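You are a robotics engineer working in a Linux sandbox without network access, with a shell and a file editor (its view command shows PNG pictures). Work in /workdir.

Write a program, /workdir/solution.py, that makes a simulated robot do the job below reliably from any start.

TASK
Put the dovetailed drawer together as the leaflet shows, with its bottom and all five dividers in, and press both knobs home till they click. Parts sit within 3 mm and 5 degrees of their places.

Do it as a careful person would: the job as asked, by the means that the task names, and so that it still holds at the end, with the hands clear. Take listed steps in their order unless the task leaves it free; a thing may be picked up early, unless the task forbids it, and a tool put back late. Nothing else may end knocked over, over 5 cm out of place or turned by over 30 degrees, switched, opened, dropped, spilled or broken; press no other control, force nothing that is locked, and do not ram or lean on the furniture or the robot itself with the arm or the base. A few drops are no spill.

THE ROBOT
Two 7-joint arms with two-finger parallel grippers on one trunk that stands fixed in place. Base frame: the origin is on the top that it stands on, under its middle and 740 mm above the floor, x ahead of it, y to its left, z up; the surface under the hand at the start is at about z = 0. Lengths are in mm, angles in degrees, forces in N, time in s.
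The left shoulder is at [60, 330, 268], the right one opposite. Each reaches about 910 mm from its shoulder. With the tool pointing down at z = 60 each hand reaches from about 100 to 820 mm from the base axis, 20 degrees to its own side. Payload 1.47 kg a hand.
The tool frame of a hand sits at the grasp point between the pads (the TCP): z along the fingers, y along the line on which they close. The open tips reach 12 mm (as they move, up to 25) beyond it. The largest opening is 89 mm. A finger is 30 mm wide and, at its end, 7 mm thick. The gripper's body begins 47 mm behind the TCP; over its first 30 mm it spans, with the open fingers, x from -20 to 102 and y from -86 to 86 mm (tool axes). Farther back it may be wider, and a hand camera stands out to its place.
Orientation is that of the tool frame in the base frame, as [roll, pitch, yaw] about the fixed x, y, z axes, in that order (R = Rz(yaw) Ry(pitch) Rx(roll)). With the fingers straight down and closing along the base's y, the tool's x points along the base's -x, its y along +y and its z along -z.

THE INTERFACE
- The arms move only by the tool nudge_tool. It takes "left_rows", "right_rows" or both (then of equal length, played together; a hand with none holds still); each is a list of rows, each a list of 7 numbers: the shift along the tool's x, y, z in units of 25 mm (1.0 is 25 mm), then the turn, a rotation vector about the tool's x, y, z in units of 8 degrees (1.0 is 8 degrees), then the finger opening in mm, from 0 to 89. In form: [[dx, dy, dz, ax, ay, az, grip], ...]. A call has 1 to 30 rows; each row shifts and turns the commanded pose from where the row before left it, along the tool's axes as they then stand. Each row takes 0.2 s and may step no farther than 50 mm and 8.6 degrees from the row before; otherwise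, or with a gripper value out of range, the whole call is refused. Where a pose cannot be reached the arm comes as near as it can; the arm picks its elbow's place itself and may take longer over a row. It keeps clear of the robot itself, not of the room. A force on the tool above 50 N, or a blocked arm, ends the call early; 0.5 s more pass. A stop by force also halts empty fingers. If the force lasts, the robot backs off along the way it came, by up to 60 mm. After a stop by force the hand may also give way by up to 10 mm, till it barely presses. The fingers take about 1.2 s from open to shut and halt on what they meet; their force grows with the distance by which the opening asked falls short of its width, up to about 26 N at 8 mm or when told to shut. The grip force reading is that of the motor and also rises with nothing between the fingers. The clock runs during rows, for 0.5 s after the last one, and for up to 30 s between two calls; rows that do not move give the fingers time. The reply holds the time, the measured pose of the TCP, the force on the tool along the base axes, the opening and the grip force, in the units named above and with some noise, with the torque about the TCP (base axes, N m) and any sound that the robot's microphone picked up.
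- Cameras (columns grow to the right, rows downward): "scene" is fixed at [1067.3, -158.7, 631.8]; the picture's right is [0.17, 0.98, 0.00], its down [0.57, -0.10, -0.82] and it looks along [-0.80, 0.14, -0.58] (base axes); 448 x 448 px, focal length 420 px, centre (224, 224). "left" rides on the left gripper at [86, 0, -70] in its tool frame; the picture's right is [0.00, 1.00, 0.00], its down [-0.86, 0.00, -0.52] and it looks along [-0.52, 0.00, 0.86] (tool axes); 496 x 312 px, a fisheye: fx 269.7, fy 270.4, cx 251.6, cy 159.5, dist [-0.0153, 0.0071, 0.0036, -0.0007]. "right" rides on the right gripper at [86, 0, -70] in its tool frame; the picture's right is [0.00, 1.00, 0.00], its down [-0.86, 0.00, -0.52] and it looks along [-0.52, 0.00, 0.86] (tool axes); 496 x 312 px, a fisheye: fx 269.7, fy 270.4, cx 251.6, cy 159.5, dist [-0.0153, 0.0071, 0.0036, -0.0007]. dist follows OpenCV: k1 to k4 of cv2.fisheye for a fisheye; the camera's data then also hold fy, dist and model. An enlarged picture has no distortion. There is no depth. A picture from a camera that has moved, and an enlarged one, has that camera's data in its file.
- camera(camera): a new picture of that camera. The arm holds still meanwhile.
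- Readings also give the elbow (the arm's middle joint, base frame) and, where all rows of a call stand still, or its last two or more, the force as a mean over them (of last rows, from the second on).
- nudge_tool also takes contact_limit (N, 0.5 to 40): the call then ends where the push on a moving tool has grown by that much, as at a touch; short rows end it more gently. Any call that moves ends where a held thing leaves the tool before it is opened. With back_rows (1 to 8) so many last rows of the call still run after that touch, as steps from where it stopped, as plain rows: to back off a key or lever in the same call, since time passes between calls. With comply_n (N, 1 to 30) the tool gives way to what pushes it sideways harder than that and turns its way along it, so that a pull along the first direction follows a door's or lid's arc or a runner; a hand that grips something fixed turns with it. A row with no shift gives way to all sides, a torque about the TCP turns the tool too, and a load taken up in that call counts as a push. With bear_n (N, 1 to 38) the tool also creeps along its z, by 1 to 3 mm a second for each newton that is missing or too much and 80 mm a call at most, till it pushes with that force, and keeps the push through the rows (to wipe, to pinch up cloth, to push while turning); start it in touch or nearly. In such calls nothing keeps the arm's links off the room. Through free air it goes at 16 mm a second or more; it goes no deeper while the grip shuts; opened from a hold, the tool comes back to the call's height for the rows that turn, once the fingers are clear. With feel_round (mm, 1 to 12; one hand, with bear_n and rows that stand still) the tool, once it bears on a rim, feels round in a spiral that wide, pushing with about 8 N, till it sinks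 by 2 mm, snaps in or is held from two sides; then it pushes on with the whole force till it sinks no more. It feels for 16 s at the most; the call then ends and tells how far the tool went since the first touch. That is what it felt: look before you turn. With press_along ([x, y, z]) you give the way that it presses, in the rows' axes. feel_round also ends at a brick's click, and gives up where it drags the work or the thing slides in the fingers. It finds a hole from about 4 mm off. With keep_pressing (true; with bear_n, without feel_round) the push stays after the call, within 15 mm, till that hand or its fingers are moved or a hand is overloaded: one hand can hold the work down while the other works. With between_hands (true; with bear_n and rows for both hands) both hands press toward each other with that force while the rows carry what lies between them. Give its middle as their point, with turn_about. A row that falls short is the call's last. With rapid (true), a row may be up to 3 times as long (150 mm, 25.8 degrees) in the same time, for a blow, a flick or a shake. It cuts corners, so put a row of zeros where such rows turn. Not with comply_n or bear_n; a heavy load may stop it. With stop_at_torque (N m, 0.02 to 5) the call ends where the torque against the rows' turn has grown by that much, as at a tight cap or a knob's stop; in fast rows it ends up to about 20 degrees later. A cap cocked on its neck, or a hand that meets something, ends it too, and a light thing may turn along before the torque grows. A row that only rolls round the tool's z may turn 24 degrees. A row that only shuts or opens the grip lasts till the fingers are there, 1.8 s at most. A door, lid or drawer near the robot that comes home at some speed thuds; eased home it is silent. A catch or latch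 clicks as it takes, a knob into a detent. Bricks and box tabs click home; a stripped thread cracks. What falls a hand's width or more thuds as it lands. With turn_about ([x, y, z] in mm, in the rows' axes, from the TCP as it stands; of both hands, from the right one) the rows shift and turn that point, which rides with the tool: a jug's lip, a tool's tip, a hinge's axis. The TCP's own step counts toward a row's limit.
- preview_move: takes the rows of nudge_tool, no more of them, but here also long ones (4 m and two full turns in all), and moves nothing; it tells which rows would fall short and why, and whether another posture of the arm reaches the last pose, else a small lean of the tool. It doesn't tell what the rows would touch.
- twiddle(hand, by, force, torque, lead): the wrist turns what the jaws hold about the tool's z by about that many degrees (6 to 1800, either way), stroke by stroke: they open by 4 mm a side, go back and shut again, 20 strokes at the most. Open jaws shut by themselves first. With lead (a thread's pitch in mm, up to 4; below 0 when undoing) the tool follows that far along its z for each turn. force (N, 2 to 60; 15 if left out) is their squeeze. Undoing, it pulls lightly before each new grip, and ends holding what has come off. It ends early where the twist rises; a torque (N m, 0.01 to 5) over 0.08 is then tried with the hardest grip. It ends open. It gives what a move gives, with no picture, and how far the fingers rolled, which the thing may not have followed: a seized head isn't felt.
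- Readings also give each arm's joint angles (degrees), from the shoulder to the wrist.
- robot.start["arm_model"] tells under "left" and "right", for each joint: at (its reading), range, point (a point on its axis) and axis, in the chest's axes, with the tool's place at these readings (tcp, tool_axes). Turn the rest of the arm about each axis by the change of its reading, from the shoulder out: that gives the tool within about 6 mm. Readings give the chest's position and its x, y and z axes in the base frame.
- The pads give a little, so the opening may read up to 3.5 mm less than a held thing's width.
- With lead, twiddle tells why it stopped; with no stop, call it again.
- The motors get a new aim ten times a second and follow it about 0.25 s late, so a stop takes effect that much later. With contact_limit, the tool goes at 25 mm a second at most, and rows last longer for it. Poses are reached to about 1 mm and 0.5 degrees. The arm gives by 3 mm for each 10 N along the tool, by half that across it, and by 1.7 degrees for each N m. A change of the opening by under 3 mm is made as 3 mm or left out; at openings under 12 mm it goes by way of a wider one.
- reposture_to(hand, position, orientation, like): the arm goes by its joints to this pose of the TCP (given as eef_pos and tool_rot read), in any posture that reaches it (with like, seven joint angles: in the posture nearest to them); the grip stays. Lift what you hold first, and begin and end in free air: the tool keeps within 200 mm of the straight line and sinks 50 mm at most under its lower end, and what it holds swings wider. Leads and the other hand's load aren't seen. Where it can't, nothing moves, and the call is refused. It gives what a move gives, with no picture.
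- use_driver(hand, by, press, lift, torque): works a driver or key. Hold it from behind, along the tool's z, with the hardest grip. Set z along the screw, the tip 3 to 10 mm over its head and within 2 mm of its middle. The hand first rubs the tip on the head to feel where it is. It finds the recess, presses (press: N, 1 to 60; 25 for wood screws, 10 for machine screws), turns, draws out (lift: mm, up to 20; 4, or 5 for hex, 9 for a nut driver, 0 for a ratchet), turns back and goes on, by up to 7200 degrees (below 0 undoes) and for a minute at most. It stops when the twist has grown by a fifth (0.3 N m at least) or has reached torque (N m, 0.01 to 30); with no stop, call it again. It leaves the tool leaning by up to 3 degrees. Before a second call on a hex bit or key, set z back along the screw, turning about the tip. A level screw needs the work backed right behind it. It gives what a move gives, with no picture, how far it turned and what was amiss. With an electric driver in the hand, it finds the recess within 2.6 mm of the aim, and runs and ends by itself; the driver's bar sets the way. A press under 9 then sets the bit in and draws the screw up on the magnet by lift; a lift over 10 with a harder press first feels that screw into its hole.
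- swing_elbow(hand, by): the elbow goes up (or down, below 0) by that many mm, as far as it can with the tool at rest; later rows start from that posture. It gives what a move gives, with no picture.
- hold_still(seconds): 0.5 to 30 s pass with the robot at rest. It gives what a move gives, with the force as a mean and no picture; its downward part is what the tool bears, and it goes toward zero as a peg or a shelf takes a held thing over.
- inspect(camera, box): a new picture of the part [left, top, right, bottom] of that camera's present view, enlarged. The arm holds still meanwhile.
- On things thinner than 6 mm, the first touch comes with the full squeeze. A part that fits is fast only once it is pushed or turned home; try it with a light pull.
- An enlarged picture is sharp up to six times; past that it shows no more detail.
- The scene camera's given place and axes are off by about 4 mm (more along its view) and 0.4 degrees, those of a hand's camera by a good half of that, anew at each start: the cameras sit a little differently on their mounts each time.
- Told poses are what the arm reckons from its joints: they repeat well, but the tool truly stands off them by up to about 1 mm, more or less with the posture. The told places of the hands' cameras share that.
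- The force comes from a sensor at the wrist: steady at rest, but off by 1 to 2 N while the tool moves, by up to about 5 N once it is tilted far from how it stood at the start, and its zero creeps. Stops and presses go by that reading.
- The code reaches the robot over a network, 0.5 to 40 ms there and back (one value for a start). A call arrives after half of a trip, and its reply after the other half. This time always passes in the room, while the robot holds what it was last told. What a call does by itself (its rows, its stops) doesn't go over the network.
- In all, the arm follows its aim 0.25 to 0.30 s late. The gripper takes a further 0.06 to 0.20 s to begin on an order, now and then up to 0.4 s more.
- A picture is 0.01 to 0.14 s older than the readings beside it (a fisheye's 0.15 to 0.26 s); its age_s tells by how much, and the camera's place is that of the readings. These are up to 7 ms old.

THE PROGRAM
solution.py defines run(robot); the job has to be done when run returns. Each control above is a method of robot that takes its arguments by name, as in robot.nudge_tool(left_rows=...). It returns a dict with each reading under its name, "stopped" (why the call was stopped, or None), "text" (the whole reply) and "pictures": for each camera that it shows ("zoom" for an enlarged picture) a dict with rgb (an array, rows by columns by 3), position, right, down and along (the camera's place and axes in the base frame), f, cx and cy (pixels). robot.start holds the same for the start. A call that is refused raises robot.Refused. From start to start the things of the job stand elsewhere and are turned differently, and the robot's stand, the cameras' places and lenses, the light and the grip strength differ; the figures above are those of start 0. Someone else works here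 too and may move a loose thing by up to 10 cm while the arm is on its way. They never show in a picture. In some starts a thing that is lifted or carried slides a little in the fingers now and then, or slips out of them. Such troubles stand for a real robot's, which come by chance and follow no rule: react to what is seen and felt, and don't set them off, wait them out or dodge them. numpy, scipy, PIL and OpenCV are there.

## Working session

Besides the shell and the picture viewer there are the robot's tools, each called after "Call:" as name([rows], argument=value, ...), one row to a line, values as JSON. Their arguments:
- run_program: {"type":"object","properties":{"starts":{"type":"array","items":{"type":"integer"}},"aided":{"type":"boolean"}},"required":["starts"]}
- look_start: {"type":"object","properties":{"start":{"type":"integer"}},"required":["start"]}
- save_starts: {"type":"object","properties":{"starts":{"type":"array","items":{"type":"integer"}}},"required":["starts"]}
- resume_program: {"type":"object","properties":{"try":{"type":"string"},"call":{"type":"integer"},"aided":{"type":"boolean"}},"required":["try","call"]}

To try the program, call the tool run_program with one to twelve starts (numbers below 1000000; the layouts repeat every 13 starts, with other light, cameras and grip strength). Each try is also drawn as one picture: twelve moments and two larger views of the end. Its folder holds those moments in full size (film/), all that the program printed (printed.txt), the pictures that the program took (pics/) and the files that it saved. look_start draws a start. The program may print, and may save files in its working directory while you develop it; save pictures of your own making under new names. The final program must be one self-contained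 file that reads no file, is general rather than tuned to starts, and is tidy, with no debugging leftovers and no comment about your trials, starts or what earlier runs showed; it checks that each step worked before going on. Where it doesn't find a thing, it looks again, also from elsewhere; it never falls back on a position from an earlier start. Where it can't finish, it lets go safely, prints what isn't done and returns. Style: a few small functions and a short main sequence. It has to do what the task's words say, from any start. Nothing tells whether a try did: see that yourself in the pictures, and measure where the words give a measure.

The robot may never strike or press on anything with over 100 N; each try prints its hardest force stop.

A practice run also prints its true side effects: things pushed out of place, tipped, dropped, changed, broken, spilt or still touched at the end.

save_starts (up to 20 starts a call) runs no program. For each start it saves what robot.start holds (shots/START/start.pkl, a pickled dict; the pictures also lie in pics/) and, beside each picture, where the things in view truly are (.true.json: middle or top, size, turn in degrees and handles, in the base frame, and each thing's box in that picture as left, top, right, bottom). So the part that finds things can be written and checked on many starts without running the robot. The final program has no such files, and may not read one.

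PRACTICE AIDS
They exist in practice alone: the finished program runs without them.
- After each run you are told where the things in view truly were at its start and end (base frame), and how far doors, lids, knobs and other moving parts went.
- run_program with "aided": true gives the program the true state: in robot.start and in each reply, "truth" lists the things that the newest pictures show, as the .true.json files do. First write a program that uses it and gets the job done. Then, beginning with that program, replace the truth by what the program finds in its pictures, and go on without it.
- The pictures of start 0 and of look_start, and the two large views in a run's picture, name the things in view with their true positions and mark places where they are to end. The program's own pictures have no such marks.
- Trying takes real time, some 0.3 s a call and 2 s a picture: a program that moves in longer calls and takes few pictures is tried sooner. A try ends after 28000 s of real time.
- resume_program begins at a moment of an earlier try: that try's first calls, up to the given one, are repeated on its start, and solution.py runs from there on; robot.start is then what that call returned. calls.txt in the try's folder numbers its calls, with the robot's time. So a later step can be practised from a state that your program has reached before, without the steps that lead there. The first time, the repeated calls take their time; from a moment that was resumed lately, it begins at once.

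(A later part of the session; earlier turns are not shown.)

```bash
cd /workdir; cat src/a_geom.py src/b_parts.py src/e_arm.py
```

```text
from collections import namedtuple
from contextlib import contextmanager
from itertools import product

import cv2
import numpy as np
from scipy import ndimage
from scipy.sparse.csgraph import dijkstra
from scipy.spatial.transform import Rotation

inv = np.linalg.inv
norm = np.linalg.norm


class Trouble(Exception):
    """A step did not work."""


# ---------------------------------------------------------------- poses (4 x 4, mm and degrees)

def pose(x=0.0, y=0.0, z=0.0, rx=0.0, ry=0.0, rz=0.0):
    T = np.eye(4)
    T[:3, :3] = Rotation.from_euler("xyz", [rx, ry, rz], degrees=True).as_matrix()
    T[:3, 3] = x, y, z
    return T


def apply(T, points):
    return np.asarray(points, float) @ T[:3, :3].T + T[:3, 3]


def raised(T, height):
    return pose(z=height) @ T


def turn_of(R):
    return Rotation.from_matrix(R).as_rotvec()


def yaw_of(T):
    return np.degrees(np.arctan2(T[1, 0], T[0, 0]))


def angles_of(T):
    pitch = np.degrees(np.arctan2(-T[2, 0], np.hypot(T[0, 0], T[1, 0])))
    rest = inv(pose(ry=pitch, rz=yaw_of(T))) @ T
    return [float(angle) for angle in (np.degrees(np.arctan2(rest[2, 1], rest[1, 1])), pitch, yaw_of(T))]


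def gap(A, B):
    """Distance and angle between two poses."""
    return norm(A[:3, 3] - B[:3, 3]), np.degrees(norm(turn_of(A[:3, :3].T @ B[:3, :3])))


def between(A, B, step, turn):
    """Poses from A (left out) to B, no farther apart than step and turn."""
    distance, angle = gap(A, B)
    n, spin = max(1, int(np.ceil(max(distance / step, angle / turn)))), turn_of(A[:3, :3].T @ B[:3, :3])
    poses = np.linspace(A, B, n + 1)
    poses[:, :3, :3] = A[:3, :3] @ Rotation.from_rotvec(np.linspace(0 * spin, spin, n + 1)).as_matrix()
    return list(poses[1:])


DOWN = pose(ry=180)  # the tool pointing down, its camera looking along x


# ---------------------------------------------------------------- the parts
# A board has x along it, y through it and z up, from the middle of its lower edge.

class Body:
    """A rigid thing: edges to see it by, boxes that it fills, and its pose on a parent body."""

    def __init__(self, name, size=None, edges=(), boxes=(), local=None, parent=None):
        self.name, self.size, self.parent = name, size, parent
        self.local = np.eye(4) if local is None else local
        self.pivot = np.eye(4)  # its pose in the axes in which it is likely to shift and turn
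        self.middle = np.array([0, 0, size[2] / 2 if size else 0])
        self.askew, self.last_place = pose(*-self.middle), None  # askew is its pivot when it leans or lies on other things
        self.boxes = np.reshape(boxes, (-1, 2, 3)).astype(float)
        self.points, self.tangents = np.zeros((0, 3)), np.zeros((0, 3))
        for a, b in np.array(edges, float):
            n = int(norm(b - a) / (5 if norm(b - a) > 20 else 1.7))
            self.points = np.vstack([self.points, a + (np.arange(n)[:, None] + 1) / (n + 1) * (b - a)])
            self.tangents = np.vstack([self.tangents, np.tile((b - a) / norm(b - a), (n, 1))])

    def world(self, fixed=()):
        T = fixed[self] if self in fixed else self.local
        return T if self.parent is None else self.parent.world(fixed) @ T

    def attach(self, parent):
        """Ride on another body from now on, without moving."""
        self.local = self.world() if parent is None else inv(parent.world()) @ self.world()
        self.parent = parent

    def rides(self, other):
        return self is other or self.parent is not None and self.parent.rides(other)

    def holds(self, points, margin):
        """Whether one of these points (base frame) lies in the body."""
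        local = apply(inv(self.world()), points)
        return ((local > self.boxes[0, 0] - margin) & (local < self.boxes[0, 1] + margin)).all(1).any()

    def corners(self):
        return np.array(list(product(*self.boxes[0].T)))

    def outline(self, eye):
        return self.points, self.tangents


class Knob(Body):
    """A turned knob: x along its axis toward the peg, from the middle of the head's band."""

    PROFILE = np.array([(-7.5, 4), (-6.3, 8.5), (-3.6, 12.4), (3.4, 12.4), (9.6, 7.1), (12, 7), (15.2, 8.4), (17.5, 8.4),
                        (17.5, 4.85), (27.5, 4.85), (29.5, 3.6)])
    LYING = pose(z=12.9, ry=15.5)

    def __init__(self):
        super().__init__("knob", (59, 25, 25), boxes=[((-5, -8, -8), (4, 8, 8)), ((4, -3, -3), (29, 3, 3))])
        self.pivot, self.middle, self.pressed = self.LYING, np.zeros(3), False
        self.points = np.repeat([(-4.0, 0, 0), (12, 0, 0), (27, 0, 0)], 7, axis=0)

    def outline(self, eye):
        """The silhouette as it appears from the eye: of its cones and rims, the points whose rays only graze it."""
        ring = lambda x, r, angle: np.stack(np.broadcast_arrays(x, r * np.cos(angle), r * np.sin(angle)), -1).reshape(-1, 3)
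        a, b = self.PROFILE[:-1], self.PROFILE[1:]
        along, radius = np.vstack([a + s * (b - a) for s in (0.2, 0.5, 0.8)]).T
        dx, dr = np.tile((b - a) / norm(b - a, axis=1)[:, None], (3, 1)).T
        lean = (radius * dx + dr * (eye[0] - along)) / (np.hypot(*eye[1:]) * dx + 1e-9)
        angle = np.arctan2(eye[2], eye[1]) + np.outer([1, -1], np.arccos(np.clip(lean, -1, 1)))
        around = np.linspace(0, 2 * np.pi, 36, endpoint=False)[:, None]
        points = np.vstack([ring(along, radius, angle), ring(*self.PROFILE.T, around)])
        tangents = np.vstack([ring(dx, dr, angle), ring(0, np.ones(len(self.PROFILE)), around + np.pi / 2)])
        rays = points[:, None] + np.arange(-35, 35, 0.5)[:, None] * ((points - eye) / norm(points - eye, axis=1)[:, None])[:, None]
        depth = np.interp(rays[..., 0], *self.PROFILE.T, left=0, right=0) - norm(rays[..., 1:], axis=2)
        keep = depth.max(1) < 0.06
        return points[keep], tangents[keep]


def loop(points):
    return list(zip(points, points[1:] + points[:1]))


def loft(*levels):
    """The edges of a solid that passes through these (z, outline) levels."""
    rings = [[(x, y, z) for x, y in outline] for z, outline in levels]
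    return [edge for ring in rings for edge in loop(ring)] + [edge for a, b in zip(rings, rings[1:]) for edge in zip(a, b)]


def oblong(x, y):
    return [(-x, y), (x, y), (x, -y), (-x, -y)]


def tail(shoulder, end, neck, width):
    return [(shoulder, -neck / 2), (end, -width / 2), (end, width / 2), (shoulder, neck / 2)]


def notch(middle, face, mouth, root, depth):
    """A cut into a face, going toward +x."""
    floor = face - np.sign(face) * depth
    return [(middle - mouth / 2, face), (middle - root / 2, floor), (middle + root / 2, floor), (middle + mouth / 2, face)]


def make_front():
    sockets = notch(-SIDE_X, 9, 8, 11.8, 8.2) + notch(SIDE_X, 9, 8, 11.8, 8.2)
    outline = [(-116, 9)] + sockets + [(116, 9), (116, -9), (-116, -9)]
    holes = [edge for x in (-HOLE_X, HOLE_X) for edge in
             loop([(x + 5.4 * np.cos(a), -9, HOLE_Z + 5.4 * np.sin(a)) for a in np.arange(8) * np.pi / 4])]
    return Body("front", (232, 18, 62), loft((0, outline), (62, outline)) + holes, [((-116, -9, 0), (116, 9, 62))])


def make_side(name, inner):
    """The tail points to -x; inner is the sign of y on the face with the slots and the groove."""
    y, root = 7 * inner, inner
    cuts = sum((notch(s - SIDE_Y, y, 5.6, 5.6, 3.3) for s in LONG_Y), []) + notch(BACK_Y - SIDE_Y, y, 7.5, 10.3, 6.2)
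    outline, full = [(-68, y)] + cuts + [(76, y), (76, -y), (-68, -y)], tail(-68, -76, 7.6, 11.5)
    groove = [(76, y, 7.1), (76, root, 7.1), (76, root, 12.8), (76, y, 12.8), (-68, y, 12.8), (-68, y, 7.1)]
    edges = loft((0, outline), (62, outline)) + loop(groove) + loft((0, tail(-68, -74, 4.6, 7.6)), (8, full), (62, full))
    return Body(name, (152, 14, 62), edges, [((-68, -7, 0), (76, 7, 62)), ((-75.5, -4.5, 5), (-67, 4.5, 62))])


def make_back():
    edges = loft((0, oblong(89.5, 4.7)), (1.3, oblong(90.8, 6)), (48.7, oblong(90.8, 6)), (50, oblong(89.5, 4.7)))
    for s in (-1, 1):
        thin, full = tail(90.8 * s, 94.5 * s, 4, 5.6), tail(90.8 * s, 96.5 * s, 7, 9.8)
        edges += loft((0, thin), (5, full), (45, full), (50, thin))
    return Body("back", (193, 12, 50), edges, [((-90.8, -6, 1), (90.8, 6, 49)), ((-96.5, -4.3, 5), (96.5, 4.3, 45))])


def make_sheet(name, length, height, bevels, slots=(), slot_z=0):
    """A 5 mm board with bevels at its lower and upper edge, and 20 mm slots that open at slot_z."""
    x, (low, high) = length / 2, bevels
    levels = {0: low, low: 0, height - high: 0, height: high}
    edges = loft(*[(z, oblong(x - inset, 2.5 - inset)) for z, inset in levels.items()])
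    for wall in [s + d for s in slots for d in (-2.85, 2.85)]:
        edges += loop([(wall, -2.5, slot_z), (wall, 2.5, slot_z), (wall, 2.5, 20), (wall, -2.5, 20)])
    return Body(name, (length, 5, height), edges, [((-x, -2.5, low / 2), (x, 2.5, height - high / 2))])


def make_rack():
    """The rack, with y toward its far end, and the sheets that stand in it: the bottom, then the dividers."""
    rack = Body("rack", (92, 216, 26), boxes=[((-46, -108, 0), (46, 108, 26))])
    sheets = [make_sheet("bottom", 193, 143, (1.1, 1.1))]
    sheets += [make_sheet("long divider", 188, 40, (1.1, 0), SHORT_X, 40) for _ in LONG_Y]
    sheets += [make_sheet("short divider", 117, 40, (1.1, 0), np.subtract(LONG_Y, np.mean(LONG_Y)), 0) for _ in SHORT_X]
    for k, sheet in enumerate(sheets):
        sheet.parent, sheet.local = rack, pose(0, 90 - 36 * k, 12)
    return rack, sheets


# The drawer has x along its front, y to the rear and z up, from the foot of the front's inner face.
SIDE_X, SIDE_Y, BACK_Y, HOLE_X, HOLE_Z = 98, 68, 124, 48, 35
LONG_Y, SHORT_X = (39.3, 78.7), (-45.5, 0, 45.5)


def tip_reach(opening):
    """How far the fingertips reach beyond the TCP."""
    return np.interp(opening, (25, 40, 60, 89), (25, 24.1, 20.8, 12.4))


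def hand_shape(opening):
    """Balls (x, y, z, radius) and boxes that cover a hand, in its tool frame."""
    y, tip, knuckle = opening / 2, tip_reach(opening), np.interp(opening, (0, 36, 89), (44, 60, 79))
    balls = [(0, 0, -70, 24), (86, 0, -70, 24), (55, 0, -95, 24), (-55, 0, -110, 24)]
    boxes = [((-22, -52, -150), (22, 52, -47))]
    for s in (-1, 1):
        balls += [(x, s * (y + out), tip - z, r) for x in (-10, 0, 10) for out, z, r in ((3.5, 4, 4), (6, 16, 7), (6, 29, 7))]
        balls += [(0, s * (y + 12), tip - 46, 14), (0, s * (y + 26), tip - 63, 14), (0, s * knuckle, -43 - y ** 2 / 73, 12)]
        balls += [(-9, s * 39, -60, 15), (9, s * 39, -60, 15), (0, s * 30, -75, 24), (0, s * 15, -105, 42)]
        boxes += [np.sort([(-17, s * (y - 1.5), tip + 2), (17, s * (y + 10), tip - 42)], 0),
                  np.sort([(-12, s * y, tip - 4), (12, s * (y + 17), -50)], 0)]
    return np.array(balls), np.array(boxes)


def spacing(a, b):
    """All distances between two stacks of point sets."""
    return np.sqrt(abs((a ** 2).sum(2)[:, :, None] - 2 * a @ b.transpose(0, 2, 1) + (b ** 2).sum(2)[:, None]))


AWAY = pose(120, 0, 40)  # a step out of the narrow places between the shoulders
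ASIDE = "aside"  # stands for the posture of an arm that will make way


class Arm:
    """One arm with its hand and camera: its readings, its moves and what they would run into."""

    def __init__(self, cell, name):
        start = cell.robot.start
        self.cell, self.name, self.hand = cell, name, Body(name)
        self.held, self.watching, self.clicked = None, False, False
        self.home, self.homes, self.refused = None, [], []
        self.chain = Chain(start["arm_model"][name], np.array(start["chest position"]))
        self.read(start)
        self.aim, self.grip = self.hand.local, min(89, self.opening)
        self.mount = inv(self.hand.local) @ camera_pose(start["pictures"][name])
        self.camera = Body("camera", local=self.mount, parent=self.hand)
        self.camera.table_tones = []
        self.witness = Body("witness", parent=self.camera)  # the camera as it stands for the other arm's reckoning
        _, shoulder, upper, elbow, _, wrist, flange = self.chain.point
        inward, bend = np.array([0, -np.sign(shoulder[1]), 0]), flange - (0, 0, 97)
        foot, neck, forearm = shoulder * (1, 1, 0) + (9, 0, 0), shoulder + (0, 0, 110), wrist - (0, 0, 262)
        tubes = [(0, foot + (0, 0, 20), foot + (0, 0, 50), 74, 2), (0, foot + (0, 0, 95), foot, 66, 1),
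                 (0, shoulder * (1, 1, 0.53), shoulder - (0, 0, 70), 56, 2), (0, shoulder - 18 * inward, shoulder, 56, 1),
                 (1, shoulder + 73 * inward, neck + 73 * inward, 54, 3), (1, neck, upper - (0, 0, 60), 52, 3),
                 (2, elbow + 20 * inward, elbow - 62 * inward, 55, 2),
                 (3, (elbow + forearm) / 2 - 64 * inward, forearm - 64 * inward, 53, 2), (3, forearm, wrist - (0, 0, 90), 50, 4),
                 (4, wrist - (0, 0, 70) - 45 * inward, wrist - 55 * inward, 47, 2),
                 (5, wrist + 15 * inward, bend - (0, 0, 10), 48, 2), (5, bend + (0, 0, 45), flange, 48, 2)]
        self.link = np.array([link for link, _, _, _, n in tubes for _ in range(n)])
        self.tubes = np.array([(*p, r) for _, a, b, r, n in tubes for p in np.linspace(a, b, n)])

    def read(self, reply):
        get = lambda key: np.array(reply[f"{self.name}_{key}"])
        self.hand.local = pose(*get("eef_pos"), *get("tool_rot"))
        self.q, self.opening = get("joint angles"), float(get("opening"))
        self.force, self.torque = get("ft_force"), 1000 * get("ft_torque")
        self.hand.boxes = hand_shape(self.opening)[1]

    @property
    def other(self):
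        return next(arm for arm in self.cell.arms if arm is not self)

    def balls(self, q, opening, load=None):
        """Centres and radii of balls that cover the arm in each posture, with the part that it carries."""
        hand = hand_shape(opening)[0]
        if load is not None:
            hand = np.vstack([hand, np.insert(apply(load.local, load.points[::7]), 3, 3, axis=1)])
        balls = np.vstack([self.tubes, hand])
        M = self.chain.links(q)[:, np.r_[self.link, [7] * len(hand)]]
        return np.einsum("nbij,bj->nbi", M[..., :3, :3], balls[:, :3]) + M[..., :3, 3], balls[:, 3]

    def clashes(self, q, opening, load=None, bodies=None, other_q=None, margin=8, swung=True):
        """How badly each posture runs into known things, the robot itself and the unknown. A swing needs more room."""
        centres, radii = self.balls(q, opening, load)
        link = np.r_[self.link, [7] * (len(radii) - len(self.link))]
        folded = (spacing(centres[:, link > 3], centres[:, link < 2]) - radii[link < 2] - radii[link > 3, None]).min((1, 2))
        centres, radii = centres[:, link > 1], radii[link > 1]
        room = np.full(centres.shape[:2], 1e3)
        for body in self.cell.bodies if bodies is None else bodies:
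            if body.rides(self.hand) or body is self.other.hand:
                continue
            local = apply(inv(body.world()), centres)
            for low, high in body.boxes:
                out = np.maximum(low - local, local - high)
                room = np.minimum(room, norm(np.maximum(out, 0), axis=2) + np.minimum(out.max(2), 0) - radii)
        postures = self.other.homes if other_q is ASIDE else np.array([self.other.q if other_q is None else other_q])
        theirs, sizes = self.other.balls(postures, self.other.opening)
        n = len(self.tubes) if other_q is ASIDE else None
        sizes[3:] += 9
        apart = np.max([(spacing(centres, balls[None, :n]) - sizes[:n] - radii[:, None]).min((1, 2)) for balls in theirs], 0)
        own = np.min([folded - (5 if swung else 20), apart - 5, (norm(centres[..., :2], axis=2) - radii).min(1) - 20], 0)
        cramped = np.maximum(30 * swung - own, 0) ** 2 / 4 ** swung + np.clip(20 - own, 0, 20) ** 2 / 25
        bumped = sum(50 * (norm(centres - place, axis=2) - radii < 40).any(1) for place in self.cell.bumps)
        return np.array([(np.maximum(margin - room, 0) ** 2 / 25 + np.maximum(2 - room, 0) ** 2).sum(1),
                         np.minimum(cramped, 120 + cramped / 20),  # the robot itself refuses what is truly too near
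                         self.cell.ground.risk(centres, radii + margin - 8) + bumped])

    def clash(self, q, opening, **scene):
        return self.clashes(q, opening, **scene).sum(0)

    def lowness(self, q):
        """The cost of coming down to where a loose thing may have been moved."""
        centres, radii = self.balls(q, self.opening, self.held)
        return np.clip(120 - (centres[..., 2] - radii)[:, len(self.tubes):].min(1), 0, 60) / 3

    def plan(self, poses, opening, **scene):
        """The cost and the postures of the best way to lead the tool through these poses, to one that it can swing to."""
        q, ok = self.chain.solve(poses[0], np.vstack([self.chain.seeds(poses[0]), self.q]))
        q, path, worst, best = q[ok], [], 0, (1e4, None)
        legs = [[poses[0]] + [T for A, B in zip(poses, poses[1:]) for T in between(A, B, 50, 15)]]
        for leg in legs + [between(poses[-1], AWAY @ poses[-1], 50, 15)] * (len(poses) > 1) if ok.any() else ():
            for T in leg:
                q, ok = self.chain.solve(T, q, 6)
                failed = 1e4 * ~ok + sum(35 * (abs(q - bad).max(1) < 20) for bad in self.refused[-5:])
                worst = np.maximum(worst, failed + self.chain.strain(q) + self.clash(q, opening, swung=False, **scene))
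                path.append(q)
            cost = np.maximum(worst, self.clash(q, opening, **scene))
            k = np.argmin(cost + abs(q - self.q).max(1) / 400)
            if best[1] is None or cost[k] < best[0] - 5:
                best = cost[k], np.array(path)[:, k]
            if best[0] < worst.min() + 5:
                break
        return best

    def stations(self, ends, rng):
        """The two end postures, and a cloud of others about them, above them and toward the resting postures."""
        tools = self.chain.links(ends)[:, 7]
        lifted = [self.chain.solve(pose(x, 0, z) @ tools, ends, 15)[0] for x, z in product((0, 120), (100, 250))]
        anchors = np.vstack([ends, ends, ends, *lifted, self.homes])
        a, b = anchors[rng.integers(len(anchors), size=(2, 400))]
        cloud = a + (b - a) * rng.uniform(size=(400, 1)) + rng.normal(size=(400, 7)) * rng.uniform(0, 30, (400, 1))
        return np.vstack([anchors[4:], np.clip(cloud, *self.chain.range.T)])

    def route(self, goal, attempt=0):
        """Postures to pass through, straight in the joints, to come to the goal clear of everything; or None."""
        ends = np.array([self.q, goal])
        clashes = lambda q: np.vstack([self.clashes(q, self.opening, self.held, margin=30), self.lowness(q)])
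        allowed = clashes(ends)

        def excess(q):
            nearness = np.maximum(1 - spacing(q[None], ends[None]) / 40, 0)
            return np.maximum(clashes(q) - (allowed[:, None] * nearness).max(2), 0).sum(0)

        along = lambda a, b: excess(np.linspace(a, b, int(norm(b - a) / 5) + 3)).max()
        if not attempt and along(*ends) < 1:
            return ends
        nodes = self.stations(ends, np.random.default_rng(attempt))
        price = (excess(nodes) + self.chain.strain(nodes) / 2) * (np.arange(len(nodes)) > 1)
        weights, checked, best = (spacing(nodes[None], nodes[None])[0] / 100) ** 2 + 0.6 + price, {}, (np.inf, None)
        weights[0, 1] += 50 * attempt
        for _ in range(120):
            before, legs = dijkstra(weights, indices=0, return_predecessors=True)[1], [(1, 1)]
            while legs[0][0]:
                legs.insert(0, (before[legs[0][0]], legs[0][0]))
            fresh = [leg for leg in legs[:-1] if leg not in checked]
            for leg in fresh:
                checked[leg] = along(*nodes[list(leg)])
                weights[leg] += checked[leg]
            best = min(best, (sum(checked[leg] for leg in legs[:-1]), nodes[[a for a, _ in legs]]), key=lambda entry: entry[0])
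            if not fresh or best[0] < 1:
                break
        return best[1] if best[0] < 40 else None

    def swing(self, goal):
        """Go by the joints to a posture; where the robot refuses a leg, try another route. Returns whether it got there."""
        self.watching, away = False, self.chain.solve(AWAY @ self.aim, self.q[None], 10)[0][0]
        if np.subtract(*self.clash(np.array([self.q, away]), self.opening, bodies=[])) > 15:
            self.move(AWAY @ self.aim)
        for attempt in range(3):
            way, leg = self.route(goal, attempt), 30 if attempt else 70
            if way is not None and all(self.take_posture(q) for a, b in zip(way, way[1:])
                                       for q in np.linspace(a, b, int(abs(b - a).max() // leg) + 2)[1:]):
                return True
        self.refused.append(goal)
        return False

    def reposture(self, q):
        """Returns the robot's reply, or None if it refuses."""
        T = self.chain.links(q[None])[0, 7]
        try:
            reply = self.cell.call("reposture_to", hand=self.name, position=T[:3, 3].tolist(),
                                   orientation=angles_of(T), like=q.tolist())
        except self.cell.robot.Refused:
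            return None
        self.aim = self.hand.local if reply["stopped"] else T
        self.check_hold()
        return reply

    def take_posture(self, q):
        """Swing one leg. A hand that meets something goes back, and the place is avoided from then on."""
        before, reply = self.q, self.reposture(q)
        if reply and ("force" in str(reply["stopped"]) or norm(self.force) > 15):
            self.cell.bumps += [self.hand.local[:3, 3], self.camera.world()[:3, 3]]
            self.reposture(before)
            self.cell.choose_homes()
            raise Trouble(f"the {self.name} hand has met something")
        return bool(reply) and not reply["stopped"]

    def move(self, *poses, step=30, turn=6, grip=None, wait=0, **options):
        """Lead the tool straight through these poses. Returns False if a touch ended the move."""
        self.grip = self.grip if grip is None else grip
        path = [self.aim] + [T for A, B in zip((self.aim, *poses), poses) for T in between(A, B, step, turn)]
        path += path[-1:] * wait
        shifts = [inv(A) @ B for A, B in zip(path, path[1:])]
        rows = [[*(S[:3, 3] / 25).tolist(), *(np.degrees(turn_of(S[:3, :3])) / 8).tolist(), self.grip] for S in shifts]
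        for first in range(0, len(rows), 30):
            reply = self.cell.call("nudge_tool", **{f"{self.name}_rows": rows[first:first + 30]}, **options)
            goal = path[min(first + 30, len(rows))]
            self.clicked |= any(sound in str(reply.get("heard")) for sound in ("snap", "click"))
            if "contact_limit" in options and "out of reach" in reply["text"]:
                self.refused.append(self.q)
            stopped = reply["stopped"] or gap(goal, self.hand.local)[0] > 12
            self.aim = self.hand.local if stopped or "bear_n" in options else goal
            self.check_hold()
            if stopped:
                return False
        return True

    def check_hold(self):
        if self.held and self.opening < 1.5:
            part, self.held = self.held, None
            part.attach(None)
            raise Trouble(f"the {part.name} has slipped out of the {self.name} hand")

    def steer(self, T, point=(0, 0, 0), along=(0, 0, 1)):
        """Go to a pose, till a point of the tool is on the line through its place. Returns the offset of the aim."""
        offset = np.zeros(3)
        for tolerance in (0.4, 0.5, 0.6, 0.7, 0.8, 0.8):
            self.move(pose(*offset) @ T, step=15, turn=3)
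            miss = apply(T, point) - apply(self.hand.local, point)
            if norm(np.cross(miss, along)) < tolerance:
                break
            offset = np.clip(offset + 0.5 * miss, -1.5, 1.5)
        return self.aim @ inv(T)

    def look(self, *spots, camera=None):
        """Views from the hand's camera: the whole picture, and an enlarged one for each (point, width) in it."""
        def view(picture):
            hands = {self.hand: camera_pose(picture) @ inv(self.mount), self.other.hand: self.other.hand.local}
            return View(picture, camera or self.camera, hands)

        self.cell.call("hold_still", seconds=0.5)
        views = [view(self.cell.robot.camera(camera=self.name)["pictures"][self.name])]
        whole, frame = views[0], np.array(views[0].tones.shape[1::-1])
        for point, width in (spot for spot in spots if whole.inside(whole.project([spot[0]]), -20)[0]):
            half = np.clip(width / 2 * whole.picture["f"] / norm(apply(whole.frame(), point)), 40, frame[1] / 2)
            middle = np.clip(whole.project([point])[0], half, frame - half)
            box = [*(middle - half).tolist(), *(middle + half).tolist()]
            views.append(view(self.cell.robot.inspect(camera=self.name, box=box)["pictures"]["zoom"]))
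        return views

    def scan(self):
        """A wide view to search in."""
        balls = [ball for arm in self.cell.arms for ball in zip(arm.balls(arm.q[None], 0)[0][0], arm.tubes[:, 3].clip(0, 56) - 5)]
        return self.look()[0].prepare([self.cell.stand, self.hand, self.other.hand], balls)
```

```bash
cd /workdir; cat src/i_job.py src/g_cell.py; cat dev/fl.py; ls runs | tail -30
```

```text
# ---------------------------------------------------------------- the drawer and where to build it

TILT = 40


class Kit:
    """The parts of the drawer, each with its seat in the drawer."""

    def __init__(self):
        self.drawer = Body("drawer", (232, 18, 62), local=LOST)
        self.front, self.back = make_front(), make_back()
        self.sides = [make_side("left side", -1), make_side("right side", 1)]
        self.rack, (self.bottom, *self.dividers) = make_rack()
        self.knobs = [Knob(), Knob()]
        self.boards = [self.front, *self.sides, self.back]
        self.parts = self.boards + [self.rack, self.bottom] + self.dividers + self.knobs
        seats = [pose(y=-9)] + [pose(x, SIDE_Y, rz=90) for x in (-SIDE_X, SIDE_X)] + [pose(0, BACK_Y, 12), None]
        seats += [pose(0, 0, 10, rx=-90)] + [pose(0, y, 12) for y in LONG_Y]
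        seats += [pose(SHORT_X[k], np.mean(LONG_Y), 12, rz=90) for k in (1, 0, 2)]
        seats += [pose(x, -35.5, HOLE_Z, rz=90) for x in (-HOLE_X, HOLE_X)]
        for part, seat in zip(self.parts, seats):
            part.seat = seat
            part.local = LOST if part.parent is None else part.local


def grasps(part):
    """Tool poses on the part with which it can be set in; the end of a board that lies under the camera stays in view."""
    if part.name == "knob":
        return holds(part)[:1]
    length, _, height = part.size
    shift = 0 if part.name == "front" else max(0, length / 2 - 76)
    depth = {"front": 31, "long divider": 18, "short divider": 18}.get(part.name, 22)
    flips = (0,) if "side" in part.name else (0, 180)
    return [pose(rz=flip) @ pose(-shift, 0, height + 25 - depth) @ DOWN for flip in flips]


def knob_holds():
    """Tool poses on a lying knob: upright by its head, then leaning by its head, by its two ends and by its peg."""
    leans = list(product((25, -25, 42, -42), (0, 22, -22), (0, 180)))
    ways = [(0, 12.9, 0, flip, -3, 14.6) for flip in (0, 180)]
    ways += [(0, 12.9, lean, flip + skew, -8 * np.sign(lean), 16) for lean, skew, flip in leans]
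    ways += [(10.5, 8.5, lean, 90 + flip + skew, -9 * np.sign(lean), 18.5 + abs(lean) / 18) for lean, skew, flip in leans]
    ways += [(22.5, 2.3, 66, skew, -15, 25) for skew in (0, 12, -12, 24, -24)]
    return [inv(Knob.LYING) @ pose(x, 0, z, ry=lean, rz=yaw) @ pose(shift, 0, height) @ DOWN for x, z, lean, yaw, shift, height in ways]


def holds(part):
    """Tool poses on the part with which it can be taken from above, as it now stands or lies."""
    if part.name == "knob":
        return knob_holds()
    length, thickness, height = part.size
    found = grasps(part) + [pose(z=height, rx=180) @ grasp for grasp in grasps(part)]
    for end, face, flip in product((-1, 1), (90, -90), (0, 180)) if height < 80 else ():
        over = max(tip_reach(height) + 0.7 - thickness / 2, 18)
        found.append(pose(end * (length / 2 - 18), 0, height / 2, rx=face) @ pose(z=over, rz=flip) @ DOWN)
    if part.name == "bottom" and part.pivot is part.askew:
        edges = [pose(z=height / 2, ry=90 * k) @ pose(z=(length if k % 2 else height) / 2 - 11) for k in range(4)]
        found = [T @ pose(rx=lean, rz=flip) @ pose(z=14) @ DOWN for T in edges for lean in (0, 14, -14) for flip in (0, 180)]
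    return [hold for hold in found if (part.world() @ hold)[2, 2] < (-0.15 if part.name == "bottom" else -0.68)]


def span(part, hold):
    """The part's width between the fingers."""
    if part.name == "knob":
        return 37.7 if abs(hold[0, 1]) > 0.7 else 12.5 if hold[0, 3] > 20 else 25
    return part.size[1 if abs(hold[1, 1]) > 0.7 else 2]


def seats(part):
    """The poses in the drawer that are equally right for the part."""
    alike = part.name not in ("front", "left side", "right side", "knob")
    return [part.seat, part.seat @ pose(rz=180)] if alike else [part.seat]


def tilted(site, angle):
    """The drawer's pose when it is tipped over the outer lower edge of its front."""
    return site @ pose(y=-18) @ pose(rx=angle) @ pose(y=18)


def backing(x):
    """The pose of the shut fingers that stand behind the back."""
    return pose(x, BACK_Y + 22, 43, rz=-90) @ DOWN


def pressing(knob, before):
    """The pose of the shut fingers that stand so far before the head of a seated knob."""
    return knob.seat @ pose(-24.5 - before, 0, 12) @ DOWN


def way_in(site, part, seat, grasp):
    """The tool's poses from the part's seat outward."""
    if part.name == "bottom":
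        return [tilted(site, TILT) @ pose(y=y) @ seat @ grasp for y in (0, 160)] + [
            tilted(site, TILT) @ pose(0, 175, 50) @ seat @ grasp]
    T = site @ seat @ grasp
    if part.name == "knob":
        out = site @ pose(y=-25) @ seat @ grasp
        return [T, out, raised(out, 110)]
    return [T, raised(T, 130)]


def backed_off(T):
    """The tool's pose well back along its axis, and well up."""
    return raised(T @ pose(z=-130), max(0, 100 + 130 * T[2, 2]))


def way_up(part, hold):
    """The tool's poses from a hold to where it is free of the part, and the opening for that way."""
    T = part.world() @ hold
    clear = raised(T @ pose(z=-40), 150 * (1 + T[2, 2])) if part.name == "bottom" else backed_off(T)
    return [T, clear], span(part, hold) + (12 if part.name == "knob" else 18)


def helping(site, part, kit):
    """The ways in which the other hand can hold the drawer meanwhile, each as (poses, opening)."""
    if part.name == "bottom":
        holds = [kit.front.seat @ grasp for grasp in grasps(kit.front)]
        return [([tilted(site, TILT) @ T, site @ T, raised(site @ T, 130)], 36) for T in holds]
    if part.name == "knob":
        T = site @ backing(part.seat[0, 3])
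        return [([T, raised(T, 130)], 0)]
    return []


def ways_to_pick(cell, part, bodies):
    """The usable holds of the part where it is, as (cost, arm, hold)."""
    others = [b for b in bodies if b is not part]
    picks = [(arm.plan(*way_up(part, hold), bodies=others, other_q=ASIDE)[0] + 20 * abs(hold[0, 1]), arm, hold)
             for arm in cell.arms for hold in holds(part)]
    return sorted((pick for pick in picks if pick[0] < HOPELESS), key=lambda pick: pick[0])


Way = namedtuple("Way", "cost picker hold passes arm grasp seat aid", defaults=[None] * 7)


def best_way(cell, kit, site, part, bodies, picks):
    """The cheapest way to bring the part to its seat, with the picker's own hold or passed from hand to hand."""
    best = Way(HOPELESS)
    for passes, (pick_cost, picker, hold), grasp in product((0, 1, 2), picks, grasps(part)):
        if passes:
            suits = part.name == "bottom" or passes == 1 and part.name != "knob" and hold[:3, 2] @ grasp[:3, 2] < 0.5
        else:
            suits = np.less(gap(hold, grasp), (40, 40) if picker.held else (25, 12)).all()
        arm, grasp, cost = picker.other if passes == 1 else picker, grasp if passes else hold, pick_cost + 8 * passes ** 2
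        if not suits or cost + 2 > best.cost:
            continue
        aids = [(*arm.other.plan(poses, opening, bodies=[b for b in bodies if b not in (kit.front, kit.back)], other_q=ASIDE), poses)
                for poses, opening in helping(site, part, kit)] or [(0, [ASIDE], None)]
        aid_cost, aid_path, aid = min(aids, key=lambda a: a[0])
        for seat in seats(part) if cost + aid_cost < best.cost else ():
            seat_cost, _ = arm.plan(way_in(site, part, seat, grasp), part.size[1] + 6, bodies=bodies, other_q=aid_path[0])
            best = min(best, Way(cost + aid_cost + seat_cost, picker, hold, passes, arm, grasp, seat, aid), key=lambda w: w.cost)
    return best


def free_room(cell, bodies):
    """A map of the distance to the table's edge, or to the nearest thing on it."""
    ground = cell.ground
    free = ground.table & (ground.height < 20) & ~ground.under(bodies, 5)
    return ground.CELL * (ndimage.distance_transform_edt(free) - ndimage.distance_transform_edt(~free))


def choose_site(cell, kit):
    """A free place for the drawer at which the arms can do every step."""
    fixed = [cell.stand, cell.top, kit.rack]
    standing = [p for p in kit.parts if p is not kit.front and p not in kit.knobs]
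    patch = lambda xs, ys: np.array([(x, y, 0) for x in xs for y in ys], float)
    foot, ahead = patch(np.linspace(-112, 112, 9), np.linspace(-18, 146, 7)), patch((-70, -35, 0, 35, 70), (-70, -45, 165))
    now, later = free_room(cell, standing), free_room(cell, [kit.rack])
    middles, ranked = patch(range(100, 600, 20), range(-400, 420, 20)), []
    for yaw in range(0, 360, 15):
        turn = pose(rz=yaw) @ pose(y=-64)
        room = cell.ground.at(now, middles[:, None] + apply(turn, foot)).min(1)
        spare = cell.ground.at(later, middles[:, None] + apply(turn, ahead)).min(1)
        knobs = sum((abs(apply(inv(turn), k.world()[:3, 3] - middles)[:, :2] - (0, 45)) < (145, 135)).all(1) for k in kit.knobs)
        wrists = [middles[:, None] + apply(turn, [(0, -s * 250 + 100, 0)]) for s in (1, -1)]
        reach = [[(norm(w[:, 0, :2] - arm.chain.point[0, :2], axis=1) - 350) ** 2 for arm in cell.arms] for w in wrists]
        strain = np.minimum(reach[0][0] + reach[1][1], reach[0][1] + reach[1][0]) / 6000 + 8 * turn[1, 0] ** 2
        cost = np.maximum(35 - room, 0) / 4 + np.maximum(15 - spare, 0) / 5 + 2 * knobs + strain
        ranked += [(c, pose(*m) @ turn) for c, m in zip(cost[room > 10], middles[room > 10])]
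    checks = [kit.bottom, kit.knobs[0], kit.knobs[1], *kit.sides, kit.back, kit.dividers[0], kit.dividers[-1], kit.front]
    scene = {p: fixed + (standing if p in kit.boards[:3] else kit.dividers if p is kit.bottom else []) for p in checks}
    picks = {p: ways_to_pick(cell, p, fixed) for p in checks if p not in kit.knobs}
    picks.update({k: [(0, arm, grasps(k)[0]) for arm in cell.arms] for k in kit.knobs})
    best, tried = (np.inf, None), []
    for cost, site in sorted(ranked, key=lambda entry: entry[0]):
        if len(tried) == 14 or cost + 5 > best[0]:
            break
        if all(gap(site, T)[0] > 50 or gap(site, T)[1] > 25 for T in tried):
            tried.append(site)
            for part in checks:
                if cost < best[0] and picks[part]:
                    others = [b for b in scene[part] if b is not part]
                    cost += best_way(cell, kit, site, part, others, picks[part]).cost - picks[part][0][0]
            best = min(best, (cost, site), key=lambda entry: entry[0])
    if best[1] is None:
        raise Trouble("there is no room to build the drawer")
    return best[1]


def take_stock(cell, kit):
    """Survey the table, and find the drawer and every part that is not in it."""
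    holders = [body for body in (kit.drawer, kit.rack) if any(part.parent is body for part in kit.parts)]
    groups = [[body] for body in holders] + [[kit.front], [kit.back], kit.sides, [kit.bottom], kit.dividers[:2],
                                             kit.dividers[2:], kit.knobs]
    groups = [loose for group in groups if (loose := [part for part in group if part.parent is None])]
    hunches = [Trial(part, part.local, part.pivot) for group in groups for part in group if part.local is not LOST]
    for part in (hunch.part for hunch in hunches):
        part.local, part.last_place = LOST, apply(part.local, part.middle) if len(part.points) and part not in kit.knobs else None
    cell.parts = kit.parts
    cell.survey()
    for fallen, group in product((False, True), groups):
        lost = [part for part in group if part.local is LOST]
        if lost:
            locate(cell, lost, fallen, [hunch for hunch in hunches if hunch.part in lost])
            if lost[0] in (kit.front, *kit.sides) and not hunches:
                calibrate(cell, kit.boards + [kit.rack])
    cell.ground = Ground(cell.room, cell.views, kit.parts)
    cell.choose_homes()


HOPELESS = 300


def looking(spot, yaw, dip=90):
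    """The pose of an upright camera at the spot that looks along the yaw, so many degrees downward."""
    return pose(*spot, ry=dip - 90, rz=yaw) @ pose(rx=180, rz=-90)


class Cell:
    """The robot and all that it knows of its table."""

    def __init__(self, robot):
        self.robot = robot
        self.arms = [Arm(self, "left"), Arm(self, "right")]
        self.stand = Body("stand", boxes=[((-70, -44, 0), (80, 44, 130)), ((-22, -22, 0), (22, 22, 900))])
        self.top = Body("table", boxes=[((-2000, -2000, -100), (2000, 2000, -3))])
        self.parts, self.views, self.close_views, self.bumps = [], [], [], []
        ring = np.array([(np.cos(a), np.sin(a), 0) for a in np.arange(12) * np.pi / 6])
        self.room = np.vstack([centre + radius * ring for arm in self.arms for centre, radius in
                               ((arm.chain.point[0], 200), (arm.aim[:3, 3], 130), (arm.chain.point[0] + (300, 0, 0), 130))])
        self.ground = Ground(self.room)
        self.choose_homes()

    @property
    def bodies(self):
        return self.parts + [self.stand, self.top] + [arm.hand for arm in self.arms]

    def call(self, tool, **arguments):
        reply = getattr(self.robot, tool)(**arguments)
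        for arm in self.arms:
            arm.read(reply)
        return reply

    def choose_homes(self):
        """Give each arm its resting postures: the clear ones among some folded and some upright ones, turned outward."""
        homes = np.array([(-outward, -33, 0, 100, 0, 110, 0) for outward in (70, 45, 20, 0)]
                         + [(-outward, -20, 0, 35, 0, 35, 0) for outward in (0, 60, 120, 165, -45)], float)
        for arm in self.arms:
            cost = arm.clash(homes, 89, other_q=homes[0], margin=40)
            arm.homes = homes[cost < cost.min() + 3]
            arm.home = arm.homes[0]

    def rest(self, arm):
        """Swing an arm to its resting posture, after the other one if that is in the way; failing that, to a nearer one."""
        home = lambda a: abs(a.q - a.home).max() < 5 or a.swing(a.home)
        for posture in (arm.home, *arm.homes[np.argsort(norm(arm.homes - arm.q, axis=1))[:2]]):
            arm.home = posture
            if home(arm) or home(arm.other) and home(arm):
                return
        raise Trouble(f"the {arm.name} arm finds no way back")

    def make_way(self, arm, path, opening):
        """Rest the other arm where it leaves room for this one's path."""
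        idle = arm.other
        hindrance = [arm.clashes(path, opening, bodies=[], other_q=home)[1].max() + k / 4 + (abs(home - idle.q).max() > 5)
                     for k, home in enumerate(idle.homes)]
        idle.home = idle.homes[np.argmin(hindrance)]
        self.rest(idle)

    def go(self, arm, poses, opening, alone=True, without=None):
        """Swing an arm to the last of these poses, in a posture from which it can go back through them all."""
        bodies = [b for b in self.bodies if b is not without]
        for _ in range(3):
            cost, path = arm.plan(poses, opening, bodies=bodies, other_q=ASIDE)
            if cost < HOPELESS and alone and not arm.other.held:
                self.make_way(arm, path, opening)
            cost, path = arm.plan(poses, opening, bodies=bodies)
            if cost < HOPELESS and arm.swing(path[-1]):
                if gap(arm.aim, poses[-1])[0] < 10 or arm.move(poses[-1]):
                    return
                arm.refused.append(path[-1])
        raise Trouble(f"the {arm.name} arm finds no clear way")

    def gaze(self, arms, target, yaws, dips):
        """Bring the camera of one of these arms to look at a point, best along these yaws. Returns that arm, or None."""
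        best = 15, None, None
        for off, dip, distance, roll in product((0, 25, -25, 50, -50), dips, (260, 340), (180, 0)):
            loss = abs(off) / 15 + (dip != dips[0]) + (distance - 260) / 60
            for arm, yaw in product(arms, yaws) if loss + 1 < best[0] else ():
                camera = looking(target, yaw + off, dip) @ pose(z=-distance, rz=roll) @ pose(rx=-8)
                cost, path = arm.plan([camera @ inv(arm.mount)], 0, margin=28, other_q=None if arm.other.held else arm.other.home)
                if cost + loss < best[0] and arm.other.held:
                    way = arm.route(path[0])
                    cost += HOPELESS if way is None else 3 * (len(way) - 2)
                best = min(best, (cost + loss, arm, path), key=lambda entry: entry[0])
        _, arm, path = best
        if arm:
            if not arm.other.held:
                self.rest(arm.other)
            arm.move(grip=0, wait=1)
            if arm.swing(path[0]):
                return arm
            arm.swing(arm.home)

    def watch(self, arm, target, yaws):
        """Let the other hand's camera look on from the side at a point where this arm is about to work."""
        if self.gaze([arm.other], target, yaws, (30, 45)):
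            arm.other.watching, arm.other.witness.local = True, np.eye(4)

    def survey(self):
        """Look down on the table from a net of places, going outward as far as the table is seen to go."""
        spots = [np.array([x, y, 450.0]) for x in (130, 330, 530) for y in range(-600, 700, 200)]
        self.views, self.close_views, near = [], [], np.indices((15, 15, 1)).reshape(3, -1).T * 10 - (70, 70, 0)
        for arm in sorted(self.arms, key=lambda a: a.aim[2, 3]):
            arm.move(pose(z=max(0, 340 - arm.aim[2, 3])) @ arm.aim, grip=89, wait=1)
            self.views.append(arm.scan())
        self.rest(self.arms[1])
        for arm, side in zip(self.arms, (1, -1)):
            mine = [s for s in spots if s[1] * side >= 0 and norm(s[:2]) > 150]
            while True:
                self.ground = Ground(self.room, self.views, self.parts)
                ready = [s for s in mine if self.ground.at(self.ground.table, s + near).mean() > 0.25]
                if not ready:
                    break
                spot = min(ready, key=lambda s: norm(s - arm.camera.world()[:3, 3]))
                mine = [s for s in mine if s is not spot]
                facing = np.degrees(np.arctan2(*(spot - arm.chain.point[0])[1::-1]))
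                plans = [arm.plan([looking(spot, facing + yaw) @ inv(arm.mount)], 89) for yaw in (0, 60, -60, 180)]
                cost, path = min(plans, key=lambda plan: plan[0])
                if cost < 12 and arm.swing(path[0]):
                    self.views.append(arm.scan())
            self.rest(arm)


"""fl.py run from to [m]: the last fit of each call in short, with events (m: also moves)"""
import sys,re
run,a,b=sys.argv[1],int(sys.argv[2]),int(sys.argv[3]); out=[]; moves=len(sys.argv)>4
sq=lambda s:re.sub(r' +',' ',s).replace('[ ','[').replace(' ]',']').replace('-0. ','0 ').replace('0. ','0 ').replace('. ',' ').replace('.]',']')
for l in open(f'/workdir/runs/{run}/log.txt'):
    m=re.match(r'(\d+) \d+s (.*)',l)
    if not m or not a<=int(m[1])<=b: continue
    n,t=m[1],m[2]
    if t.startswith('FIT#'):
        if out and out[-1].startswith(n+' F'): out.pop()
        out.append(f"{n} F{t.split()[0][4:]}/{t.split()[1]}v")
    elif re.match(r' {5,}[a-z]',t):
        k=re.match(r' +([a-z ]+) (\d\.\d\d)(?: err (\[.*\]) yaw (\S+) tilt (\S+))?',t)
        nm=''.join(w[0] for w in k[1].split()) if ' ' in k[1] else k[1][:3]
        out[-1]+=sq(f" {nm} {k[2][1:] if k[2][0]=='0' else '1'}"+(f"{k[3]}{k[4]}"+(f"/{k[5]}" if k[5] not in('0','90') else '') if k[3] and 'divider' not in k[1] else ''))
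    elif re.match(r'(>>|LEFT|PROUD|FEEL|KNOB|Setb|REFUSED|LOCATE|ENDED)',t): out.append(n+' '+sq(t)[:150])
    elif moves and re.match(r' +(nudge|repos)',t):
        t=re.sub(r'the force on the tool changed by as much as was asked.*','TOUCH',t).replace(' limNone','').replace('stopped in row','@'); t=re.sub(r' M \[.*?\]','',t); t=t if sys.argv[4]=='q' else re.sub(r' q \[.*?\]','',t)
        out.append(n+sq(t)[:170])
print('\n'.join(out))
039_start106
039_start95
039_start96
039_start97
039_start98
039_start99
040_start107
040_start108
040_start109
040_start110
040_start111
040_start112
040_start113
040_start114
040_start115
040_start116
040_start117
040_start118
041_start119
041_start120
041_start121
041_start122
041_start123
041_start124
041_start125
041_start126
041_start127
041_start128
041_start130
041_start131
```

```bash
cd /workdir; python3 dev/fl.py 041_start121 225 345 m | cut -c1-210 | head -150
```

```text
230 F21/6v fro .76[-0.2 0.7 0.2]0.1 ls .81[0 1 0.2]-0.1
231 nudge l n1 pos [223.4 3.2 131.9] rot [179.9 0 -90.1] F [0.1 -0.2 0.2] o 14.1 
239 F22/6v fro .80[-0.5 0.4 -0.2]0.1 ls .80[0 1.3 0.4]-0.1
240 nudge l n1 pos [223.5 3.2 131.5] rot [179.5 0.4 -90.1] F [-0.3 0.1 -0.6] o 14.1 
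241 nudge l n1 pos [222.7 2.3 131.4] rot [179.5 0.4 -90.1] F [-0.4 0 -0.3] o 14.1 
242 nudge l n1 pos [222.8 2.3 131.5] rot [179.5 0.4 -90.1] F [-0.2 -0.2 -0.3] o 14.1 
243 nudge l n1 pos [223.8 3.2 131.2] rot [179.5 0.4 -90.1] F [-0.2 -0.3 -0.1] o 14.1 
244 nudge l n30 lim5 pos [223.6 3.2 126.4] rot [179.5 -0.1 -90.2] F [0 -0.1 -0.3] o 14.1 @ 7 (left hand): TOUCH
252 F24/6v fro .85[-0.2 0.3 0]0.1 ls .81[0.6 1.4 0.4]-0.1/2
252 LEFT left side [63.2 59.3] 1.4
253 nudge l n16 pos [224.1 3.1 125.5] rot [179.5 -0.1 -90.1] F [-0.2 0.3 2.9] o 14.1 
253 FEEL 61.2 60.0 [-0.2 0.3 2.9]
254 nudge l n23 pos [222.8 2.9 125.5] rot [179.6 0.1 -90] F [0.7 0.4 1.4] o 14.1 
254 FEEL 61.2 60.0 [0.7 0.4 1.4]
255 nudge l n24 pos [222.8 3.4 125.4] rot [179.6 0.1 -90] F [0.5 0.2 1.2] o 14.1 
255 FEEL 61.2 59.9 [0.5 0.2 1.2]
256 nudge l n30 pos [223.2 3.1 125] rot [179.7 0 -89.9] F [1.1 -0.2 2.2] o 14.1 
257 nudge l n1 pos [223 3.1 124.9] rot [179.6 -0.1 -89.9] F [0.9 -0.1 2.4] o 14.1 
257 FEEL 61.2 59.4 [0.9 -0.1 2.4]
258 nudge l n4 pos [222.5 3 136.6] rot [179.7 -0.1 -89.9] F [0.1 0.1 -0.2] o 14.1 
266 F26/6v fro .80[-0.2 0.4 -0.2]0.1 ls .80[0.7 0.6 0.1]0.2/2
267 nudge l n1 pos [223 1.9 130.2] rot [179.6 1.9 -89.9] F [0 0.1 0.1] o 14.1 
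268 nudge l n1 pos [223.4 3.1 130.7] rot [179.6 1.9 -89.9] F [-0.1 0.1 -0.1] o 14.1 
269 nudge l n1 pos [223.4 2.9 130.7] rot [179.6 1.9 -89.9] F [0 0.2 0] o 14.1 
270 nudge l n1 pos [223.7 1.5 130.3] rot [179.6 1.8 -90] F [0 0.3 0.1] o 14.1 
271 nudge l n1 pos [223.3 3.3 131] rot [179.6 1.9 -89.9] F [0 -0.2 -0.1] o 14.1 
272 nudge l n1 pos [223.8 1.6 131] rot [179.6 1.8 -90] F [0.1 0 -0.3] o 14.1 
280 F27/6v fro .83[-0.3 0.4 -0.5]0.1 ls .79[0.5 1.1 -0.3]0.2
281 nudge l n1 pos [222.7 2.5 129.5] rot [179.6 1.9 -90] F [0 0.1 -0.1] o 14.1 
282 nudge l n1 pos [222.7 2.5 130.3] rot [179.6 1.9 -89.9] F [-0.2 -0.1 -0.1] o 14.1 
283 nudge l n1 pos [224.5 2.7 130.4] rot [179.6 1.8 -89.9] F [0 0 -0.2] o 14.1 
284 nudge l n1 pos [223.7 1.8 131.2] rot [179.6 1.9 -89.9] F [0.1 0 0.2] o 14.1 
285 nudge l n30 lim5 pos [223.5 1.7 126.6] rot [179.6 1.9 -89.9] F [0.2 0.2 -0.2] o 14.1 @ 8 (left hand): TOUCH
293 F29/6v fro .90[-0.3 0.4 -0.4]0.1 ls .81[0.4 0.7 0.4]0.2/1
293 LEFT left side [63.3 60] 1.6
294 nudge l n16 pos [223.2 2.3 125.3] rot [179.6 1.7 -89.8] F [0.1 1.2 3.2] o 14.1 
294 FEEL 61.7 60.6 [0.1 1.2 3.2]
295 nudge l n23 pos [223.9 2.5 124.6] rot [179.5 1.7 -89.6] F [1.8 0.8 2.8] o 14.1 
295 FEEL 61.7 59.9 [1.8 0.8 2.8]
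296 nudge l n24 pos [223.6 2.5 124.6] rot [179.5 1.7 -89.7] F [0.7 1.1 2.9] o 14.1 
296 FEEL 61.7 59.9 [0.7 1.1 2.9]
297 nudge l n30 pos [223.2 2 124.4] rot [179.4 1.7 -89.7] F [0.6 0.9 3] o 14.1 
298 nudge l n1 pos [223.1 2.1 124.4] rot [179.4 1.7 -89.7] F [0.6 0.9 3] o 14.1 
298 FEEL 61.7 59.7 [0.6 0.9 3]
299 nudge l n30 lim5 pos [222.3 3.1 89.1] rot [179.4 1.6 -89.8] F [-0.1 0.4 4.2] o 14.1 
300 nudge l n25 lim5 pos [222.1 3.4 89.1] rot [179.4 1.7 -89.8] F [0 0.3 1.5] o 14.1 @ 4 (left hand): TOUCH
308 F33/6v fro .53[-0.7 -2.8 -0.7]-0.6/82 ls .82[0.4 1.1 -0.5]0.7/26
308 LEFT left side [62.2 0.4] 24.6
309 nudge l n16 pos [222.8 3.4 89] rot [179.5 1.9 -89.7] F [1.5 0.6 3] o 14.1 
309 FEEL 28.4 27.9 [1.5 0.6 3]
310 nudge l n23 pos [222.1 3.4 89.1] rot [179.4 2 -89.7] F [0.8 0.7 1.1] o 14.1 
310 FEEL 28.4 28.0 [0.8 0.7 1.1]
311 nudge l n24 pos [222.3 4 89] rot [179.5 2 -89.7] F [1.4 0.7 3] o 14.1 
311 FEEL 28.4 27.9 [1.4 0.7 3]
312 nudge l n30 pos [222.4 3.6 89.1] rot [179.5 2 -89.7] F [0.8 0.9 3.1] o 14.1 
313 nudge l n1 pos [221.6 4.5 89] rot [179.4 2.1 -89.8] F [0.4 0.4 1.1] o 14.1 
313 FEEL 28.4 27.9 [0.4 0.4 1.1]
314 nudge l n20 pos [222.4 3.4 164.8] rot [179.4 2.2 -89.8] F [0.2 0 -0.3] o 14.1 
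322 F37/6v fro .87[-0.5 -0.5 0.9]-0.4 ls .81[-0.1 1 -0.1]0.5/26
323 nudge l n9 pos [223.2 -7.9 124.5] rot [180 27.7 -89.5] F [0.2 0.7 -0.2] o 14.1 
324 nudge l n1 pos [222.3 -7.1 124.1] rot [180 27.6 -89.5] F [0.3 0.2 -0.3] o 14.1 
325 nudge l n1 pos [222.9 -6.3 123.7] rot [180 27.6 -89.5] F [0.3 0.6 -0.3] o 14.1 
333 F38/6v fro .72[-0.6 -0.3 -0.2]-0.4 ls .81[0.9 1.2 0.1]-0.4
334 nudge l n1 pos [223.1 -8 123.6] rot [180 27.6 -89.5] F [0.5 0.6 -0.3] o 14.1 
335 nudge l n1 pos [223.1 -8 123.3] rot [180 27.6 -89.5] F [0.3 0.7 -0.2] o 14.1 
336 nudge l n1 pos [223 -6.4 123.1] rot [180 27.6 -89.5] F [0.2 0.6 -0.3] o 14.1 
337 nudge l n30 lim5 pos [223.3 -9.8 92.7] rot [-179.8 27.3 -89.4] F [1.3 0.8 2.1] o 14.1 @ 30 (left hand): TOUCH
345 F42/6v fro .49[-0.6 -3.3 -0.4]-0.3/81 ls .75[0.4 1.1 1.1]-0.4/19
```

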